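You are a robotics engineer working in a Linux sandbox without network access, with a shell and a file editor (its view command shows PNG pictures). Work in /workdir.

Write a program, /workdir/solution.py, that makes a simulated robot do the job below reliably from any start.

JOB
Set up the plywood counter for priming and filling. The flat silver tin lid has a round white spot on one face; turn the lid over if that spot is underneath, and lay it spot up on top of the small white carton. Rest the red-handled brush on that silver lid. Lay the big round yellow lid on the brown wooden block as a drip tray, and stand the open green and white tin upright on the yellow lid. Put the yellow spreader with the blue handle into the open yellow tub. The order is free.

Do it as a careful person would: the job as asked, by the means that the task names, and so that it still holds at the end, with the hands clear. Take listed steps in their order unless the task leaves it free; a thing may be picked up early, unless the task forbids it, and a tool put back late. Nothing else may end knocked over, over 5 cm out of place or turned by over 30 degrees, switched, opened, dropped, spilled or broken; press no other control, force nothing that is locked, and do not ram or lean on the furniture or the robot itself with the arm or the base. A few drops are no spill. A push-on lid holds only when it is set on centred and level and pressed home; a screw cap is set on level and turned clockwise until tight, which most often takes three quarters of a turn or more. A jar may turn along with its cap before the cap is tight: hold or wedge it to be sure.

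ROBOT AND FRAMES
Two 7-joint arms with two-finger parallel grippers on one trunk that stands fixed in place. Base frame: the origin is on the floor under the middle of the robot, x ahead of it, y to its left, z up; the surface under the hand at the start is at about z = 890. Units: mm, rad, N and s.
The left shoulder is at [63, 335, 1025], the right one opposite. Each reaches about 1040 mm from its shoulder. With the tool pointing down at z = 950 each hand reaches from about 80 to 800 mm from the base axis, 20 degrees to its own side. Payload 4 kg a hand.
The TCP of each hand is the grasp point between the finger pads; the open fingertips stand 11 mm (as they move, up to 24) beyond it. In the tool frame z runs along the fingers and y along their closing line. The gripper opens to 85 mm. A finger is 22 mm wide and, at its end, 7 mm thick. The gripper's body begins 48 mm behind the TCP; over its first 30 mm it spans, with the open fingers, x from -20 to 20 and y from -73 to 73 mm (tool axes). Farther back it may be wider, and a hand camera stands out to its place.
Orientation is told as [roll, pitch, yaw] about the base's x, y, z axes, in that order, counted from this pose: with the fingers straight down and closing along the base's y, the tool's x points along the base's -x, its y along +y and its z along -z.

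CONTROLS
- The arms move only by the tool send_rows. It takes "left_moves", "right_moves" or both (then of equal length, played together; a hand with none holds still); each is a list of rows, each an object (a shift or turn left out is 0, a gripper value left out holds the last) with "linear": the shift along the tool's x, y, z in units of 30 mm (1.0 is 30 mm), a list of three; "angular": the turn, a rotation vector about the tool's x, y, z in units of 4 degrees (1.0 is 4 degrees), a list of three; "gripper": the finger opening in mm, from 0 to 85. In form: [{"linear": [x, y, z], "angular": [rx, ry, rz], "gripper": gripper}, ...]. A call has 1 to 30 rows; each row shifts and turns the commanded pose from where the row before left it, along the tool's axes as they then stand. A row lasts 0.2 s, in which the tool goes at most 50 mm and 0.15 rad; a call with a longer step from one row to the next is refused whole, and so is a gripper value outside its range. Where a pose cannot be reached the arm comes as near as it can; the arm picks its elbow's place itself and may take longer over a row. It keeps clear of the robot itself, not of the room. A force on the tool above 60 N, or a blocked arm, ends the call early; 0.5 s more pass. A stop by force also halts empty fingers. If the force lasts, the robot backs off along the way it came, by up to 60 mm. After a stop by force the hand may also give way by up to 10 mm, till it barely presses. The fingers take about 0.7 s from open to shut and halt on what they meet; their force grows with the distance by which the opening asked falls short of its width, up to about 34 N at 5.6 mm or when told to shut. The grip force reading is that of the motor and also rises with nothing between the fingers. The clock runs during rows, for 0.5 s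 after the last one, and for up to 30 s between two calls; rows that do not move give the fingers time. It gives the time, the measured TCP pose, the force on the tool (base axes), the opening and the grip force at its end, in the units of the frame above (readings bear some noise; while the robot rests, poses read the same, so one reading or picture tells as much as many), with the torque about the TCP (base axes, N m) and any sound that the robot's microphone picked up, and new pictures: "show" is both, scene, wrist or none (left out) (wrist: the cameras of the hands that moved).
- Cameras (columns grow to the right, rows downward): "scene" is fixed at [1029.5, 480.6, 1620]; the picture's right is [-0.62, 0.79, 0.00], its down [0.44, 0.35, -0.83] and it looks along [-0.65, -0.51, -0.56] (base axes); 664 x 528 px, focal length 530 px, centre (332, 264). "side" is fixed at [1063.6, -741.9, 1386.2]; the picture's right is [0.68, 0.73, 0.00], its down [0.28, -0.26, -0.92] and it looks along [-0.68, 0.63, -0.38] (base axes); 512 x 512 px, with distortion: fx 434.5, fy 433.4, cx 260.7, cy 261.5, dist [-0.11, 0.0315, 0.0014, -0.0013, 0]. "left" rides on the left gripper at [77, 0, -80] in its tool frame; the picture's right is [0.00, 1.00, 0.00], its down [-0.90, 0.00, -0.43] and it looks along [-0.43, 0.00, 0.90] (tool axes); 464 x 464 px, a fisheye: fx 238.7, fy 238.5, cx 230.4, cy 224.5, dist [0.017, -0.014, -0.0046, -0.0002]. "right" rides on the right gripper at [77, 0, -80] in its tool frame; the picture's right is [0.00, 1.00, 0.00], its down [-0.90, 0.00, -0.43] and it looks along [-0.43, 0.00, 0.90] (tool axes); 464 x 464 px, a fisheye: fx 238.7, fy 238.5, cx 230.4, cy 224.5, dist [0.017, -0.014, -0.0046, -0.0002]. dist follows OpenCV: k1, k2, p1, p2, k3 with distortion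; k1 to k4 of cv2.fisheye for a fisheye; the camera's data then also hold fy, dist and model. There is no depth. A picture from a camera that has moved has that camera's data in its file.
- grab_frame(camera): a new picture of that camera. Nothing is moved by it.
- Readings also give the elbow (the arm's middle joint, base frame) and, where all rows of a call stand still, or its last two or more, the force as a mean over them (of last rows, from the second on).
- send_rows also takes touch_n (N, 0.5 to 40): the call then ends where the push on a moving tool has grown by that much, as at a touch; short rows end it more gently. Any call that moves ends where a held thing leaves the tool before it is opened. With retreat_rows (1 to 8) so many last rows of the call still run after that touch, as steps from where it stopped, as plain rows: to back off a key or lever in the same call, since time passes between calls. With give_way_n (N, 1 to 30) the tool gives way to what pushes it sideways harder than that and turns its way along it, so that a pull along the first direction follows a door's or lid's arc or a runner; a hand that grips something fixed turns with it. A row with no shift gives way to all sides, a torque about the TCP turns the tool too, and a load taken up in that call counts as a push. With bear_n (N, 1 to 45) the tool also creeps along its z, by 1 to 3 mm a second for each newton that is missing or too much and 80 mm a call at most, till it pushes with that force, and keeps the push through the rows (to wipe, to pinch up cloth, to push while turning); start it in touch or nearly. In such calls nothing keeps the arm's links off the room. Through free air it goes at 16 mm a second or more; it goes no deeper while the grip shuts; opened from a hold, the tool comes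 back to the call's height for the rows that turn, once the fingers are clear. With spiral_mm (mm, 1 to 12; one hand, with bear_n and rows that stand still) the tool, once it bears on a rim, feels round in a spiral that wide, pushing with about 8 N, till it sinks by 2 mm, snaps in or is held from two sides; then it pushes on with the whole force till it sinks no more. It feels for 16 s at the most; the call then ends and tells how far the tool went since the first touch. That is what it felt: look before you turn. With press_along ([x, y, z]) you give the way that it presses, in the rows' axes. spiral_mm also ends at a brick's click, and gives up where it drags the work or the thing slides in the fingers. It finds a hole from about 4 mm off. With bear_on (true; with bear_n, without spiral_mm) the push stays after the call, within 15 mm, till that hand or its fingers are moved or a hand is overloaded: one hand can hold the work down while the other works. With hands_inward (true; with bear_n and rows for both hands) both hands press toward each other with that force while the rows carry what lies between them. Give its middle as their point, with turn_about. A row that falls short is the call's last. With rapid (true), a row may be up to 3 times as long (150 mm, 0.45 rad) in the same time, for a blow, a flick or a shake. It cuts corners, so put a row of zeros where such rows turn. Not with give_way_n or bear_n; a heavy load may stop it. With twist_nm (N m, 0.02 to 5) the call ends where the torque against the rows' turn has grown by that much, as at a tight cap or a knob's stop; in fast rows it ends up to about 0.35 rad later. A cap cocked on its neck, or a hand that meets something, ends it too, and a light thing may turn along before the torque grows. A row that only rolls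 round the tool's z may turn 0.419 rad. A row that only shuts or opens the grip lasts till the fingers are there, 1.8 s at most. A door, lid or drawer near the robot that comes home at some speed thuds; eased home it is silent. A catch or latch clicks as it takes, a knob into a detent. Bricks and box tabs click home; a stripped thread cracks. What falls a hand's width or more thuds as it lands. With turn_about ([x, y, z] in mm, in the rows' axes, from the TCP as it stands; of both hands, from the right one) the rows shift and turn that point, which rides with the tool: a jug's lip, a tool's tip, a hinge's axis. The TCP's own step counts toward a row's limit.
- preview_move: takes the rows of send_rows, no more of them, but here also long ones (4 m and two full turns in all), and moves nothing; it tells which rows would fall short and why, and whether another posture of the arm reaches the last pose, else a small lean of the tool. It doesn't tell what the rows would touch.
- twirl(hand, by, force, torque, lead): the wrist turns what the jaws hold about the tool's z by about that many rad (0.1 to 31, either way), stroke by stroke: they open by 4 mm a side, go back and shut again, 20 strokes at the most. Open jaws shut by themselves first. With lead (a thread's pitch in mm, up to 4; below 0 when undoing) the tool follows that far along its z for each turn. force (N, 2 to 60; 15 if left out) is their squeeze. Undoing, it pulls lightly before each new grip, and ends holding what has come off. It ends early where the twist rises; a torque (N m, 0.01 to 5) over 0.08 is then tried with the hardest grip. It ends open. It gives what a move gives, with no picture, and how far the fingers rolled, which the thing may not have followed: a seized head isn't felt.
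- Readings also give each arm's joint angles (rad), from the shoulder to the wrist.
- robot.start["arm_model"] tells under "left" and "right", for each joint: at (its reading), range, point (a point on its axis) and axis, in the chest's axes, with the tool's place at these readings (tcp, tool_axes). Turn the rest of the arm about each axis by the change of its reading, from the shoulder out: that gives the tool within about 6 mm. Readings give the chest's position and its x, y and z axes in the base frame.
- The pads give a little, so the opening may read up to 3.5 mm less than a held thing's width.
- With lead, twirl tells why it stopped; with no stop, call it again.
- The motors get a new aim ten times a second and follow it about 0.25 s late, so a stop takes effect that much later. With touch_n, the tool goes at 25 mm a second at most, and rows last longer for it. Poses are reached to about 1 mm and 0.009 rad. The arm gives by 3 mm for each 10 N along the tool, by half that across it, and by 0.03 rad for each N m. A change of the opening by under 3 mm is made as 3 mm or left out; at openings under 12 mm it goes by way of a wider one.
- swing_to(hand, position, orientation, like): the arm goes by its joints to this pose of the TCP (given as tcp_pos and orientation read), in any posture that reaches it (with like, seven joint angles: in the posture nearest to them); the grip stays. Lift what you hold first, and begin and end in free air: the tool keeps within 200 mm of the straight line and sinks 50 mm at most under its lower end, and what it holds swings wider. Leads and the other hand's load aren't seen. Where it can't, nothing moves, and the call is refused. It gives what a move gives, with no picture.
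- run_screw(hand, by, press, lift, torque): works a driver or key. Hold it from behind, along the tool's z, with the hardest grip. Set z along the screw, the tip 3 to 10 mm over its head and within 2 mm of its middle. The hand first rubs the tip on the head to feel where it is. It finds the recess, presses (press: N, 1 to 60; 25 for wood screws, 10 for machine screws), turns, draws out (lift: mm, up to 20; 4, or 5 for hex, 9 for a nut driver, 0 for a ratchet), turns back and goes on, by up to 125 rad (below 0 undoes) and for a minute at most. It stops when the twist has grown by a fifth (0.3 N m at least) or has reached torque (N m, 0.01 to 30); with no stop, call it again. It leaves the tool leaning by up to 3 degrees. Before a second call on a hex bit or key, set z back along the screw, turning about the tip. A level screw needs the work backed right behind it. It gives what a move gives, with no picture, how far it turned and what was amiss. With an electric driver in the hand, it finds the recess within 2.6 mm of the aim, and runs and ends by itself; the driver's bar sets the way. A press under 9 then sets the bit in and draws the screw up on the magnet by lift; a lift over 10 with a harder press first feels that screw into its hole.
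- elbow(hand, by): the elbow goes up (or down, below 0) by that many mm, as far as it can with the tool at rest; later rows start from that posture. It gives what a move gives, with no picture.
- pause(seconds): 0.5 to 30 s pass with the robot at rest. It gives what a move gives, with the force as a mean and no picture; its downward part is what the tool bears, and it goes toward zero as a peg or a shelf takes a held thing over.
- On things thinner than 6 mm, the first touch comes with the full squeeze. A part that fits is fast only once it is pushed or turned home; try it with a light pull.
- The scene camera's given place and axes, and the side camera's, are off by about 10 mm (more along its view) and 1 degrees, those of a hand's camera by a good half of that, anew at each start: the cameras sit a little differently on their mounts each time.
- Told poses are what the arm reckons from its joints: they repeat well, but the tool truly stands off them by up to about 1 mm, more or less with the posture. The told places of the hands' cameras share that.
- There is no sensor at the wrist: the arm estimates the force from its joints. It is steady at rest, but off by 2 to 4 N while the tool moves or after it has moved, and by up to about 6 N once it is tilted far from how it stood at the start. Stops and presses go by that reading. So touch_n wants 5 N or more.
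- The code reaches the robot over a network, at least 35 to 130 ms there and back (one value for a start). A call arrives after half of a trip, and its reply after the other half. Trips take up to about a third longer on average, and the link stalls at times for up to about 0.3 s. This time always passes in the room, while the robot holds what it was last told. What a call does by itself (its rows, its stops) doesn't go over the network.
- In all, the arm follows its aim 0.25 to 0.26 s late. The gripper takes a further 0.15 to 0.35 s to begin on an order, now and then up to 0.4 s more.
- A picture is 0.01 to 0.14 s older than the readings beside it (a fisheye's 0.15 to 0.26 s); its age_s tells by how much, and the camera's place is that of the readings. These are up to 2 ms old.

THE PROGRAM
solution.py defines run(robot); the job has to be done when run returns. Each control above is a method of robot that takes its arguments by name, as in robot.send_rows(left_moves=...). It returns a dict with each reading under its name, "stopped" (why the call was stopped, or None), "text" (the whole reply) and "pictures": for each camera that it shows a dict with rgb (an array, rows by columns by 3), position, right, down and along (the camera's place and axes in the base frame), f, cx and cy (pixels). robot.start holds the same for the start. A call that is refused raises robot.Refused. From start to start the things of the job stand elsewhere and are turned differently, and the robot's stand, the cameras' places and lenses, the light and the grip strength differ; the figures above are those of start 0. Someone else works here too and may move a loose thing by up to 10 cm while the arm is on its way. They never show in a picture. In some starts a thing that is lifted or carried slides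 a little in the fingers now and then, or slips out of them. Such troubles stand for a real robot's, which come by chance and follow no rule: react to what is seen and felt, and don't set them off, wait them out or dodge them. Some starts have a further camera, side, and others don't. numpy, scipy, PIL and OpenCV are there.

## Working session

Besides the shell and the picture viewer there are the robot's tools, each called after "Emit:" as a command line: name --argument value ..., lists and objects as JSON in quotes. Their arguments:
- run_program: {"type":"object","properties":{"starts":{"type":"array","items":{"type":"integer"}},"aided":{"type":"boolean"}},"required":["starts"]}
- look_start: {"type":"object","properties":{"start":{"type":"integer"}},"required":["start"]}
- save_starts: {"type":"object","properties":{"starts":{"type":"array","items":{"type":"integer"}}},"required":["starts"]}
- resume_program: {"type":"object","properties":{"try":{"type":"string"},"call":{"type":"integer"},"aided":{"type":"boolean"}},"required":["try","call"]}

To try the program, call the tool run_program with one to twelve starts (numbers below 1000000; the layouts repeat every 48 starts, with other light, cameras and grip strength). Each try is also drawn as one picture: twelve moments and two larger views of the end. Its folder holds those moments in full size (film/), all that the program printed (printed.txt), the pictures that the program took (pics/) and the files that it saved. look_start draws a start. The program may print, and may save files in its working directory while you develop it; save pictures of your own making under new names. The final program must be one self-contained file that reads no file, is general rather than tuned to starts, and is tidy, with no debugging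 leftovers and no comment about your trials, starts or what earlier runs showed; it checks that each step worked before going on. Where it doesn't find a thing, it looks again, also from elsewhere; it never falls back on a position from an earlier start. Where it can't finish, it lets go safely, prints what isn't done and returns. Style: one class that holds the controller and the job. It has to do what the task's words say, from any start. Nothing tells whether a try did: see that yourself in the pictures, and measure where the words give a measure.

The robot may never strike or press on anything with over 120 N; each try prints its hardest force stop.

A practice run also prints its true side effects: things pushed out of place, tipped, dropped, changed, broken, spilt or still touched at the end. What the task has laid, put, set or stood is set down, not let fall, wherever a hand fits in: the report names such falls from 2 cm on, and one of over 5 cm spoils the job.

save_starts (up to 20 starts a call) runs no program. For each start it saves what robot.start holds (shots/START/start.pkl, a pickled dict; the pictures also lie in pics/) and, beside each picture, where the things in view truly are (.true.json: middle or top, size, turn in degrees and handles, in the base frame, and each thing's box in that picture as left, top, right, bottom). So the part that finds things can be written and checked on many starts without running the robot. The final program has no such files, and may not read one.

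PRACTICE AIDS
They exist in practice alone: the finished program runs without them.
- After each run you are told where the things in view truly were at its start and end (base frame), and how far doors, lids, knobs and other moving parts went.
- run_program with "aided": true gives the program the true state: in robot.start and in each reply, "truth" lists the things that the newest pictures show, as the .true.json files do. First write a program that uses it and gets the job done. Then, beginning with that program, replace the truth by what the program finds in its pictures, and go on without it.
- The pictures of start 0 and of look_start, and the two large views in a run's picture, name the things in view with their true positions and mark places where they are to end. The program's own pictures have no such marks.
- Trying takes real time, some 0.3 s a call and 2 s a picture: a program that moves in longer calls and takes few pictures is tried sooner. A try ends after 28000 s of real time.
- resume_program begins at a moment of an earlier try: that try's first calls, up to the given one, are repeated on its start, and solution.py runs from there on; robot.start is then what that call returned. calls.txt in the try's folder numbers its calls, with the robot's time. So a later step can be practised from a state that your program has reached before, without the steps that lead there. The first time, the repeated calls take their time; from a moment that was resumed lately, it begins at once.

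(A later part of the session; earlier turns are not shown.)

View /workdir/v/a.png

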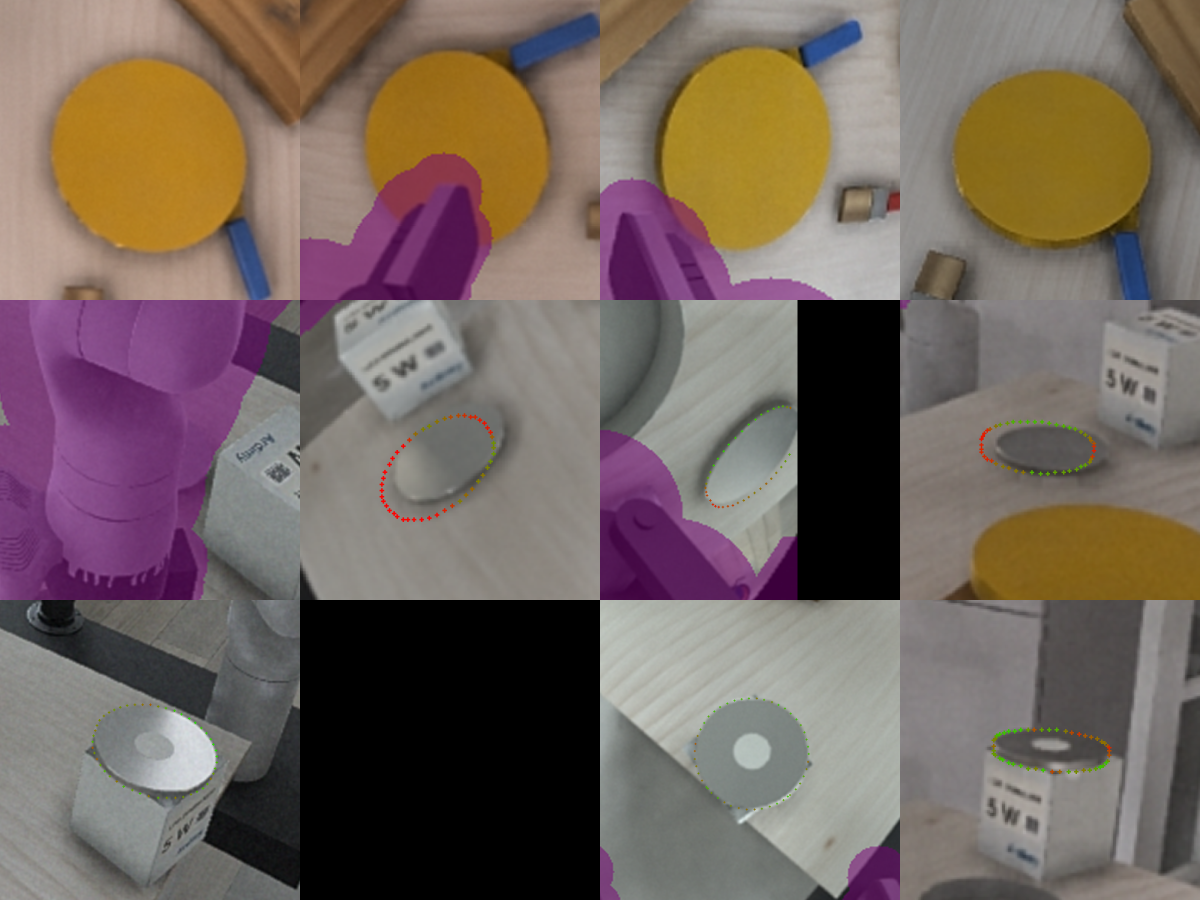

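```bash
cd /workdir && wc -l src/*.py && cat src/head.py src/motion.py
```

```text
   30 src/collect.py
   59 src/dev.py
  165 src/head.py
  351 src/job.py
   67 src/job_test.py
  465 src/motion.py
  287 src/vision.py
  138 src/watch.py
 1562 total
"""Sets up the counter for priming and filling.

The hand cameras find the things. Both lids are too wide for the jaws, so each is slid
over an edge of the counter and taken by its faces. The tin is carried by its wall, the
brush and the spreader by their handles. Every step is looked at again before the next.
Units are mm, N and, for headings, dips and rolls, degrees. A pose is a 4 x 4 matrix.
"""
from types import SimpleNamespace

import cv2
import numpy as np
from scipy import ndimage
from scipy.sparse.csgraph import dijkstra
from scipy.spatial.transform import Rotation

HANDS = ("left", "right")
TOP = 890.0
DEPTH = 900.0
UP = np.array([0.0, 0.0, 1.0])
TOOL_AT_ZERO = np.diag([-1.0, 1.0, -1.0])
WRIST = 309.0

# Half length, half width and height. A thing's pose is at the middle of its underside.
SIZE = {
    "tub": (91.0, 91.0, 178.0),
    "block": (100.0, 80.0, 27.0),
    "yellow lid": (97.0, 97.0, 21.0),
    "tin": (52.0, 52.0, 70.0),
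    "carton": (47.5, 47.5, 110.0),
    "silver lid": (56.0, 56.0, 9.0),
    "spreader": (82.5, 32.0, 16.0),
    "brush": (102.5, 19.0, 14.0),
}
ROUND = ("silver lid", "yellow lid", "tin", "tub")
LIDS = ("silver lid", "yellow lid")
GOAL = {"yellow lid": "block", "tin": "yellow lid", "spreader": "tub",
        "silver lid": "carton", "brush": "silver lid"}
# Where along its length a tool is gripped, and how wide each thing is in the jaws.
GRIP_AT = {"spreader": -62.0, "brush": -5.0}
WIDTH = {"silver lid": 9.0, "yellow lid": 21.0, "tin": 6.0, "brush": 21.0, "spreader": 24.0}
# How much wider than that the jaws are to take a thing and to leave a lid, and how deep
# they bite a lid.
GAPE = 36.0
RELEASE = 26.0
BITE = 22.0
# Places of the left hand (mirrored for the right) from which it looks: position, heading,
# dip and roll. It waits at the last of them.
LOOKOUTS = [((350, 170, 1260), 0, 90, 0), ((480, 200, 1240), -90, 72, 180),
            ((620, 230, 1240), 0, 68, 180), ((330, 400, 1240), -50, 60, 180)]
# How far a fit may move a thing: three shifts and three turns.
LEVEL = (30, 30, 0.5, 0.1, 0.1, 20)
LOOSE = (30, 30, 20, 15, 15, 20)

# Log ratios of red to green and of green to blue, against those of the bare counter.
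COLOURS = {"pale": (-0.02, -0.01), "brown": (0.15, 0.26), "yellow": (0.19, 0.85),
           "red": (0.55, 0.02), "blue": (-0.4, -0.5), "green": (-0.25, 0.05)}
# The convex parts of each thing, in the order of the search: colours and shape. A round
# shape is a lower and an upper radius. A flat one is x and half width at each of its ends.
# The last two numbers are the heights of the underside and the top.
PARTS = {
    "tub": [("yellow", (80, 91, 0, 178))],
    "yellow lid": [("yellow", (97, 97, 0, 21))],
    "block": [("brown", (-100, 80, 100, 80, 0, 27))],
    "tin": [("grey green dark", (52, 52, 0, 70)), ("grey", (52, 52, 69, 70))],
    "carton": [("grey blue dark", (-47.5, 47.5, 47.5, 47.5, 0, 110))],
    "silver lid": [("grey", (56, 56, 0, 9))],
    "spreader": [("blue", (-82.5, 12, 8, 12, 2, 14)), ("yellow", (8, 12, 82.5, 32, 7, 9))],
    "brush": [("red", (-102.5, 10.5, 26, 10.5, 2, 11)), ("brown", (57, 19, 102.5, 19, 3, 11))],
    "counter": [("wood", (0, 440, DEPTH, 440, 0, 0))],
}


class CounterJob:
    """The controller of both arms and the job that they do."""

    def __init__(self, robot):
        self.robot = robot
        self.now = robot.start
        self.random = np.random.default_rng(0)
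        self.arms = {hand: self.read_arm(hand) for hand in HANDS}
        self.held = {hand: None for hand in HANDS}
        self.rest = {hand: (self.joints(hand), self.tool(hand)) for hand in HANDS}
        self.things = {}
        self.missing = set()
        self.spot_up = False
        self.clutter = []
        self.counter = None
        self.mounts = {camera: np.eye(4) for camera in robot.start["pictures"]}
        self.white = {}
        self.views = []

    # ---------------------------------------------------------------- geometry

    @staticmethod
    def towards(heading):
        angle = np.radians(heading)
        return np.stack([np.cos(angle), np.sin(angle), np.zeros_like(angle)], -1)

    @staticmethod
    def bearing(vector):
        return float(np.degrees(np.arctan2(vector[1], vector[0])))

    @staticmethod
    def pose(position, axes=np.eye(3)):
        result = np.eye(4)
        result[:3, :3], result[:3, 3] = axes, position
        return result

    @staticmethod
    def turn(axis, degrees):
        cos, sin = np.cos(np.radians(degrees)), np.sin(np.radians(degrees))
        first, second = {"x": (1, 2), "y": (2, 0), "z": (0, 1)}[axis]
        result = np.eye(3)
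        result[first, first] = result[second, second] = cos
        result[first, second], result[second, first] = -sin, sin
        return result

    def flat(self, position, heading=0.0):
        return self.pose(position, self.turn("z", heading))

    def aim(self, heading, dip, roll):
        """Tool axes. The camera is below the tool at roll 0 and above it at roll 180."""
        return self.turn("z", heading) @ self.turn("y", 90 + dip) @ self.turn("z", roll)

    def shifted(self, pose, shift):
        return self.pose(pose[:3, 3] + shift, pose[:3, :3])

    @staticmethod
    def apply(pose, points):
        return points @ np.swapaxes(pose[..., :3, :3], -1, -2) + pose[..., None, :3, 3]

    @staticmethod
    def between(first, last, shares):
        """Poses on the straight way from first to last; the shares run along axis -3."""
        shares = np.asarray(shares)[:, None]
        delta = np.swapaxes(first[..., :3, :3], -1, -2) @ last[..., :3, :3]
        spin = Rotation.from_matrix(delta.reshape(-1, 3, 3)).as_rotvec()[:, None] * shares
        result = np.repeat(first[..., None, :, :], len(shares), -3)
        result[..., :3, :3] @= Rotation.from_rotvec(spin.reshape(-1, 3)).as_matrix().reshape(
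            result[..., :3, :3].shape)
        result[..., :3, 3] += shares * (last - first)[..., None, :3, 3]
        return result

    def ring(self, radius, height, count):
        return radius * self.towards(np.arange(count) * 360.0 / count) + height * UP

    def at(self, name):
        return self.things[name][:3, 3]

    def heading(self, name):
        return self.bearing(self.things[name][:3, 0])

    def top_of(self, name):
        return self.at(name) + SIZE[name][2] * self.things[name][:3, 2]

    def tilt(self, name):
        return np.degrees(np.arccos(min(1, abs(self.things[name][2, 2]))))

    def rests_on(self, name, base, within):
        """Whether a thing lies on the top of another, within this distance of its middle."""
        if name not in self.things or base not in self.things:
            return False
        offset = self.at(name) - self.top_of(base)
        return np.hypot(*offset[:2]) < within and abs(offset[2]) < 14

    # -------------------------------------------------------------- kinematics

    def read_arm(self, hand):
        model = self.now["arm_model"][hand]
        chest = self.pose(self.now["chest position"], np.array(self.now["chest axes"]).T)
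        points = self.apply(chest, np.array(model["point"] + [model["tcp"]]))
        axes = np.array(model["axis"]) @ chest[:3, :3].T
        axes /= np.linalg.norm(axes, axis=1, keepdims=True)
        cross = np.array([np.cross(np.eye(3), axis) for axis in axes])
        tool = Rotation.from_matrix(chest[:3, :3] @ np.array(model["tool_axes"]).T).as_matrix()
        low, high = np.array(model["range"]).T
        return SimpleNamespace(at=np.array(model["at"]), low=low, high=high, points=points,
                               axes=axes, cross=cross, cross2=cross @ cross, tool=tool)

    def forward(self, hand, joints):
        """Tool poses, joint points and joint axes for a batch of postures."""
        arm = self.arms[hand]
        change = (np.atleast_2d(joints) - arm.at)[..., None, None]
        turns = np.eye(3) + np.sin(change) * arm.cross + (1 - np.cos(change)) * arm.cross2
        frame = np.tile(np.eye(3), (len(change), 1, 1))
        points, axes = [np.tile(arm.points[0], (len(change), 1))], []
        for joint, link in enumerate(np.diff(arm.points, axis=0)):
            axes.append(frame @ arm.axes[joint])
            frame = frame @ turns[:, joint]
            points.append(points[-1] + frame @ link)
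        tools = np.tile(np.eye(4), (len(change), 1, 1))
        tools[:, :3, :3], tools[:, :3, 3] = frame @ arm.tool, points[-1]
        return tools, np.stack(points[:-1], 1), np.stack(axes, 1)

    def inverse(self, hand, targets, joints, rounds=5):
        """The postures near the given ones that reach the targets, and which of them do."""
        arm = self.arms[hand]
        for _ in range(rounds):
            tools, points, axes = self.forward(hand, joints)
            delta = targets[:, :3, :3] @ np.swapaxes(tools[:, :3, :3], 1, 2)
            error = np.hstack([(targets - tools)[:, :3, 3] / 300,
                               Rotation.from_matrix(delta).as_rotvec()])
            lever = np.cross(axes, tools[:, None, :3, 3] - points) / 300
            columns = np.concatenate([lever, axes], 2)
            square = np.swapaxes(columns, 1, 2) @ columns + 0.002 * np.eye(6)
            step = (columns @ np.linalg.solve(square, error[..., None]))[..., 0]
            step *= np.minimum(1, 0.6 / (np.abs(step).max(1, keepdims=True) + 1e-9))
            joints = np.clip(joints + step, arm.low + 0.08, arm.high - 0.08)
        return joints, np.linalg.norm(error, axis=1) < 0.006

    def all_postures(self, hand, targets):
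        """Rough postures for each target: the elbow all round, shoulder and wrist both ways."""
        tool, points, axes = (part[0] for part in self.forward(hand, np.zeros(7)))
        straight = np.column_stack([np.cross(axes[3], UP), axes[3], UP])
        signs = np.sign([axis @ straight[:, 2 - n % 2] for n, axis in enumerate(axes)])
        upper, fore = np.linalg.norm(points[[3, 5]] - points[[1, 3]], axis=1)
        line = targets[:, :3, 3] - WRIST * targets[:, :3, 2] - points[1]
        length = np.linalg.norm(line, axis=1)[:, None, None]
        line = line[:, None] / length
        level = np.cross(UP, line) / np.linalg.norm(line[..., :2], axis=-1, keepdims=True)
        swivel = self.towards(np.arange(-135, 136, 9.0))
        hinge = swivel[:, :1] * level + swivel[:, 1:2] * np.cross(line, level)
        lift = np.arccos(np.clip((upper ** 2 + length ** 2 - fore ** 2) / (2 * upper * length), -1, 1))
        limb = np.cos(lift) * line + np.sin(lift) * np.cross(line, hinge)
        lower = (length * line - upper * limb) / fore
        frames = [np.stack([np.cross(hinge, z), hinge, z], -1) for z in (limb, lower)]
        bend = np.arccos(np.clip((limb * lower).sum(-1, keepdims=True), -1, 1))
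        hand_frame = targets[:, None, :3, :3] @ tool[:3, :3].T @ straight

        def both_ways(axes):
            angles = np.stack([np.arctan2(axes[..., 1, 2], axes[..., 0, 2]),
                               np.arccos(np.clip(axes[..., 2, 2], -1, 1)),
                               np.arctan2(axes[..., 2, 1], -axes[..., 2, 0])], -1)
            return angles, angles * (1, -1, 1) - np.copysign((np.pi, 0, np.pi), angles)

        return signs * np.concatenate(
            [np.concatenate([shoulder, bend, wrist], -1)
             for shoulder in both_ways(straight.T @ frames[0])
             for wrist in both_ways(np.swapaxes(frames[1], -1, -2) @ hand_frame)], 1)

    def joints(self, hand):
        return np.array(self.now[hand + "_joint angles"])

    def width(self, hand):
        return self.now[hand + "_width"]

    def tool(self, hand):
        axes = Rotation.from_euler("xyz", self.now[hand + "_orientation"]).as_matrix()
        return self.pose(self.now[hand + "_tcp_pos"], axes @ TOOL_AT_ZERO)

    @staticmethod
    def other(hand):
        return HANDS[1 - HANDS.index(hand)]

    # --------------------------------------------------------------- clearance

    @staticmethod
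    def tip(width):
        """How far the fingertips stand beyond the TCP at this opening."""
< truncated lines 290-377 >
...at((*arm.points[0, :2], 700)), (50, 50, 380), 0)
                for arm in self.arms.values()]
        return [self.solid(self.flat((32, 0, 0)), (135, 465, 745)),
                self.solid(self.flat((-60, 0, 700)), (42, 42, 800), 0),
                self.solid(self.flat((-560, 0, 0)), (500, 5, 2000)),
                self.solid(self.flat((-30, 0, 1460)), (100, 130, 160))] + feet

    def distance(self, points, solids):
        """From each point to the nearest solid; below zero inside one."""
        result = np.full(points.shape[:-1], 1e4)
        for inward, half, circle in solids:
            local = np.abs(points @ inward[:3, :3].T + inward[:3, 3])
            if circle is not None:
                local[..., 0] = np.abs(np.hypot(local[..., 0], local[..., 1]) - circle)
                local[..., 1] = 0
            local -= half
            outside = np.sqrt((np.maximum(local, 0) ** 2).sum(-1))
            result = np.minimum(result, outside + np.minimum(local.max(-1), 0))
        return result

    def inside(self, points):
        """How far the points lie within the counter's near and left edges."""
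        local = (points - self.counter.frame[:3, 3]) @ self.counter.frame[:3, :3]
        return np.minimum(local[..., 0], -local[..., 1])

    def hand_gap(self, tools, balls, solids):
        points = self.apply(tools, balls[:, :3])
        return (self.distance(points, solids) - balls[:, 3]).min(-1)

    def arm_gap(self, hand, joints, balls, solids):
        """The room left between the arm's links and the solids, and all of it and the robot."""
        tools, points, _ = self.forward(hand, joints)
        links, radii = self.link_balls(points)
        coarse = np.vstack([[(0, 0, -10, 42), (0, 45, -60, 36), (0, -45, -60, 36)],
                            balls[balls[:, 3] > 21], balls[len(self.hand_balls(0)):][::2]])
        ends = self.apply(tools, coarse[:, :3])
        every = np.concatenate([links[:, 2:], ends], 1)
        sizes = np.concatenate([radii[2:], coarse[:, 3]])
        others = self.arm_balls(self.other(hand), *self.rest[self.other(hand)])
        others = others[(others[:, 3] > 10) | (np.arange(len(others)) % 4 == 0)]
        apart = np.sqrt(np.maximum(
            (every ** 2).sum(-1)[..., None] + (others[:, :3] ** 2).sum(-1)
            - 2 * every @ others[:, :3].T, 0))
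        own = np.linalg.norm(ends[:, :, None] - links[:, None, :4], axis=-1)
        return np.min([(self.distance(links[:, 1:7], solids) - radii[1:7]).min(1) - 10,
                       (self.distance(every, self.body_solids()) - sizes).min(1),
                       (apart - sizes[:, None] - others[:, 3]).min((1, 2)) - 25,
                       (own - coarse[:, 3, None] - radii[:4]).min((1, 2))], 0)

    # ---------------------------------------------------------------- planning

    def choose(self, hand, options, width, touch=()):
        """Of options (cost, poses, note), the best that the arm can follow, with its first
        posture. Only the fingers may come into the things that touch names."""
        if not options:
            return None
        keys = np.array([option[1] for option in options])
        legs = [self.between(keys[:, n], keys[:, n + 1], (1 / 3, 2 / 3, 1))
                for n in range(keys.shape[1] - 1)]
        paths = np.concatenate([keys[:, :1]] + legs, 1)
        wrists = paths[..., :3, 3] - WRIST * paths[..., :3, 2]
        reach = np.linalg.norm(wrists - self.arms[hand].points[1], axis=-1)
        usable = np.flatnonzero((reach.min(1) > 265) & (reach.max(1) < 728))
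        balls = self.hand_balls(width)
        body = balls[:, 3] > 10
        gaps = np.minimum(self.hand_gap(paths[usable], balls[body], self.solids()),
                          self.hand_gap(paths[usable], balls[~body], self.solids(touch))).min(1)
        costs = np.array([options[n][0] for n in usable]) + np.clip(23 - gaps, 0, None) / 10
        costs += np.clip(reach.max(1)[usable] - 690, 0, None) / 30
        here = np.abs((keys[usable, 0] - self.tool(hand)) * (120, 120, 120, 1)).max((1, 2)) < 10
        costs -= 2.5 * here
        order = [n for n in np.argsort(costs) if gaps[n] > 3 and np.isfinite(costs[n])]
        best = None
        for start in range(0, min(len(order), 300), 15):
            batch = order[start:start + 15]
            if best and best.cost < costs[batch[0]] + 1.5:
                break
            postures, strain = self.postures(hand, paths[usable[batch]], balls)
            total = strain + costs[batch]
            winner = int(np.argmin(total))
            if np.isfinite(total[winner]) and (best is None or total[winner] < best.cost):
                _, poses, note = options[usable[batch[winner]]]
                best = SimpleNamespace(hand=hand, cost=total[winner], joints=postures[winner],
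                                       poses=poses, width=width, note=note)
        return best

    def strain(self, hand, joints, balls, solids):
        """How awkward each posture is; endless where it is at a stop or touches something."""
        arm = self.arms[hand]
        slack = np.minimum(joints - arm.low, arm.high - joints).min(1)
        result, free = np.full(len(joints), np.inf), slack > 0.13
        if free.any():
            gap = self.arm_gap(hand, joints[free], balls, solids)
            result[free] = np.where(gap > 15, np.clip(60 - gap, 0, None) / 25, np.inf)
        return result + 6 * np.clip(0.5 - slack, 0, None)

    def postures(self, hand, paths, balls, tries=8):
        """For each path the posture to begin it in, and how awkward the arm gets on it."""
        present, solids = self.joints(hand), self.solids()
        rough = [self.all_postures(hand, paths[:, step]) for step in (0, paths.shape[1] // 2)]
        rating = np.max([self.strain(hand, joints.reshape(-1, 7), balls, solids)
                         for joints in rough], 0).reshape(len(paths), -1)
        rating = np.minimum(rating, 50) + 0.3 * np.linalg.norm(rough[0] - present, axis=2)
        rating += 0.5 * self.random.random(rating.shape)
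        seeds = np.take_along_axis(rough[0], np.argsort(rating)[:, :tries, None], 1)
        seeds[:, -1] = present
        paths = np.repeat(paths, tries, 0)
        first, valid = self.inverse(hand, paths[:, 0], seeds.reshape(-1, 7), 10)
        worst, joints = np.where(valid, 0, np.inf), first.copy()
        for step in range(paths.shape[1]):
            alive = np.flatnonzero(np.isfinite(worst))
            if len(alive):
                joints[alive], valid = self.inverse(hand, paths[alive, step], joints[alive])
                strain = self.strain(hand, joints[alive], balls, solids)
                worst[alive] = np.maximum(worst[alive], np.where(valid, strain, np.inf))
        worst = (worst + 0.3 * np.linalg.norm(first - present, axis=1)).reshape(-1, tries)
        pick = np.arange(len(worst)), worst.argmin(1)
        return first.reshape(-1, tries, 7)[pick], worst[pick]

    def route(self, hand, goal, level, margin):
        """A clear way in joint space, as a list of legs. With level, the load doesn't tilt."""
        arm, start, load = self.arms[hand], self.joints(hand), self.held[hand]
        balls, solids = self.load_balls(self.width(hand), load), self.solids()
        upward = self.forward(hand, start)[0][0, 2, :3]

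        def room(joints):
            tools = self.forward(hand, joints)[0]
            gaps = [self.hand_gap(tools, balls, solids), self.arm_gap(hand, joints, balls, solids)]
            if load:
                middle = (tools @ load.hold)[:, :3, 3]
                gaps += [self.inside(middle), TOP + 340 - middle[:, 2]]
            return np.min(gaps, 0)

        ends = np.array([start, goal])
        spare = room(ends) - 2

        def leg(first, last):
            """The postures from first towards last as far as they are clear, and if all are."""
            count = int(np.abs(last - first).max() / 0.05) + 2
            joints, valid = np.linspace(first, last, count), np.ones(count, bool)
            if level:
                tools = self.forward(hand, joints)[0]
                tilted = tools[:, :3, :3] @ upward
                spin = np.cross(tilted, UP)
                spin *= (np.arccos(np.clip(tilted[:, 2], -1, 1))
                         / (np.linalg.norm(spin, axis=1) + 1e-9))[:, None]
                tools[:, :3, :3] = Rotation.from_rotvec(spin).as_matrix() @ tools[:, :3, :3]
                joints, valid = self.inverse(hand, tools, joints)
                valid[1:] &= np.abs(np.diff(joints, axis=0)).max(1) < 0.15
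            away = np.abs(joints[:, None] - ends).max(2)
            valid &= room(joints) > np.minimum((spare + 40 * away).min(1), margin)
            valid[0] = True
            return (joints, True) if valid.all() else (joints[:np.argmin(valid)], False)

        legs = self.connect(start, goal, leg, arm.low + 0.15, arm.high - 0.15)
        if legs is None:
            return None
        for _ in range(50 if len(legs) > 1 else 0):
            points = [(n, k) for n, part in enumerate(legs) for k in range(len(part))]
            (a, i), (b, k) = (points[n] for n in np.sort(self.random.choice(len(points), 2)))
            if a < b:
                cut, clear = leg(legs[a][i], legs[b][k])
                if clear:
                    legs[a:b + 1] = [part for part in (legs[a][:i + 1], cut, legs[b][k:])
                                     if len(part) > 1]
        return legs

    def connect(self, start, goal, leg, low, high):
        """Grows a tree of legs from each end until the two meet."""
        direct, clear = leg(start, goal)
        if clear:
            return [direct]
        trees = [[(start, None, None)], [(goal, None, None)]]

        def grow(tree, target):
            nearest = int(np.argmin([np.abs(node[0] - target).sum() for node in tree]))
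            part, whole = leg(tree[nearest][0], target)
            if len(part) > 2 or whole:
                tree.append((part[-1], nearest, part))
                return True, whole
            return False, False

        def branch(tree):
            node, parts = tree[-1], []
            while node[1] is not None:
                parts.append(node[2])
                node = tree[node[1]]
            return parts

        for count in range(1000):
            ours, theirs = trees[count % 2], trees[1 - count % 2]
            centre = start + self.random.random() * (goal - start)
            if count % 4 > 1:
                centre = ours[self.random.integers(len(ours))][0]
            target = np.clip(centre + self.random.normal(0, min(1.2, 0.3 + count / 200), 7),
                             low, high)
            if grow(ours, target)[0] and grow(theirs, ours[-1][0])[1]:
                return branch(trees[0])[::-1] + [part[::-1] for part in branch(trees[1])]
        return None

    # ------------------------------------------------------------------ moving

    def command(self, control, **arguments):
        """Calls a control of the robot and keeps its readings. False if stopped or refused."""
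        try:
            reply = getattr(self.robot, control)(**arguments)
        except self.robot.Refused:
            return False
        self.now = {**self.now, **reply}
        return not reply["stopped"]

    def swing(self, hand, joints):
        tool = self.forward(hand, joints)[0][0]
        axes = tool[:3, :3] @ TOOL_AT_ZERO
        yaw = np.arctan2(axes[1, 0], axes[0, 0])
        rest = self.turn("z", -np.degrees(yaw)) @ axes
        angles = [np.arctan2(-rest[1, 2], rest[1, 1]), np.arctan2(-rest[2, 0], rest[0, 0]), yaw]
        return self.command("swing_to", hand=hand, position=tool[:3, 3].tolist(),
                            orientation=np.array(angles).tolist(), like=joints.tolist())

    def waypoints(self, hand, leg):
        """As few postures of a leg as keep the swings between them on it."""
        result, first = [], 0
        places = self.forward(hand, leg)[0][:, :3, 3]
        while first < len(leg) - 1:
            last = first + 1
            while last + 1 < len(leg):
                part = slice(first, last + 2)
                count = last + 2 - first
                bent = np.abs(leg[part] - np.linspace(leg[first], leg[last + 1], count)).max()
                bow = places[part] - np.linspace(places[first], places[last + 1], count)
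                if bent > 0.025 or np.abs(bow).max() > 40:
                    break
                last += 1
            result.append(leg[last])
            first = last
        return result

    def travel(self, plan, level=False):
        """Takes the arm through free air to where a plan begins."""
        hand = plan.hand
        for _ in range(3):
            if np.abs(self.joints(hand) - plan.joints).max() < 0.06:
                return self.move(hand, plan.poses[:1])
            legs = self.route(hand, plan.joints, level, 35) or self.route(hand, plan.joints, level, 14)
            if legs is None:
                return False
            if all(self.swing(hand, joints) and self.still_holds(hand)
                   for leg in legs for joints in self.waypoints(hand, leg)):
                return self.move(hand, plan.poses[:1]) if self.miss(hand, plan.poses[0]) > 8 else True
            if not self.still_holds(hand):
                return False
        return False

    def begins_here(self, plan):
        return (self.miss(plan.hand, plan.poses[0]) < 15
                and np.abs(self.joints(plan.hand) - plan.joints).max() < 0.2
                and (self.held[plan.hand] or abs(self.width(plan.hand) - plan.width) < 5))

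    def miss(self, hand, pose):
        return np.linalg.norm(self.tool(hand)[:3, 3] - pose[:3, 3])

    def move(self, hand, poses, step=25.0, **manner):
        """Moves the tool in straight lines through the poses. False if it didn't get there."""
        rows, last = [], self.tool(hand)
        for pose in poses:
            angle = Rotation.from_matrix(last[:3, :3].T @ pose[:3, :3]).magnitude()
            count = int(max(np.linalg.norm(pose[:3, 3] - last[:3, 3]), 300 * angle) / step) + 1
            for following in self.between(last, pose, np.arange(1, count + 1) / count):
                delta = np.linalg.inv(last) @ following
                spin = Rotation.from_matrix(delta[:3, :3]).as_rotvec(degrees=True)
                rows.append({"linear": (delta[:3, 3] / 30).tolist(), "angular": (spin / 4).tolist()})
                last = following
        return all(self.command("send_rows", **{hand + "_moves": rows[n:n + 30]}, **manner)
                   for n in range(0, len(rows), 30)) and self.miss(hand, last) < 10

    def jaws(self, hand, opening):
        if opening == 0 or abs(self.width(hand) - opening) > 3:
            self.command("send_rows", **{hand + "_moves": [{"gripper": float(opening)}]})

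    def still_holds(self, hand):
        load = self.held[hand]
        return load is None or self.width(hand) > 0.5 * load.width
```

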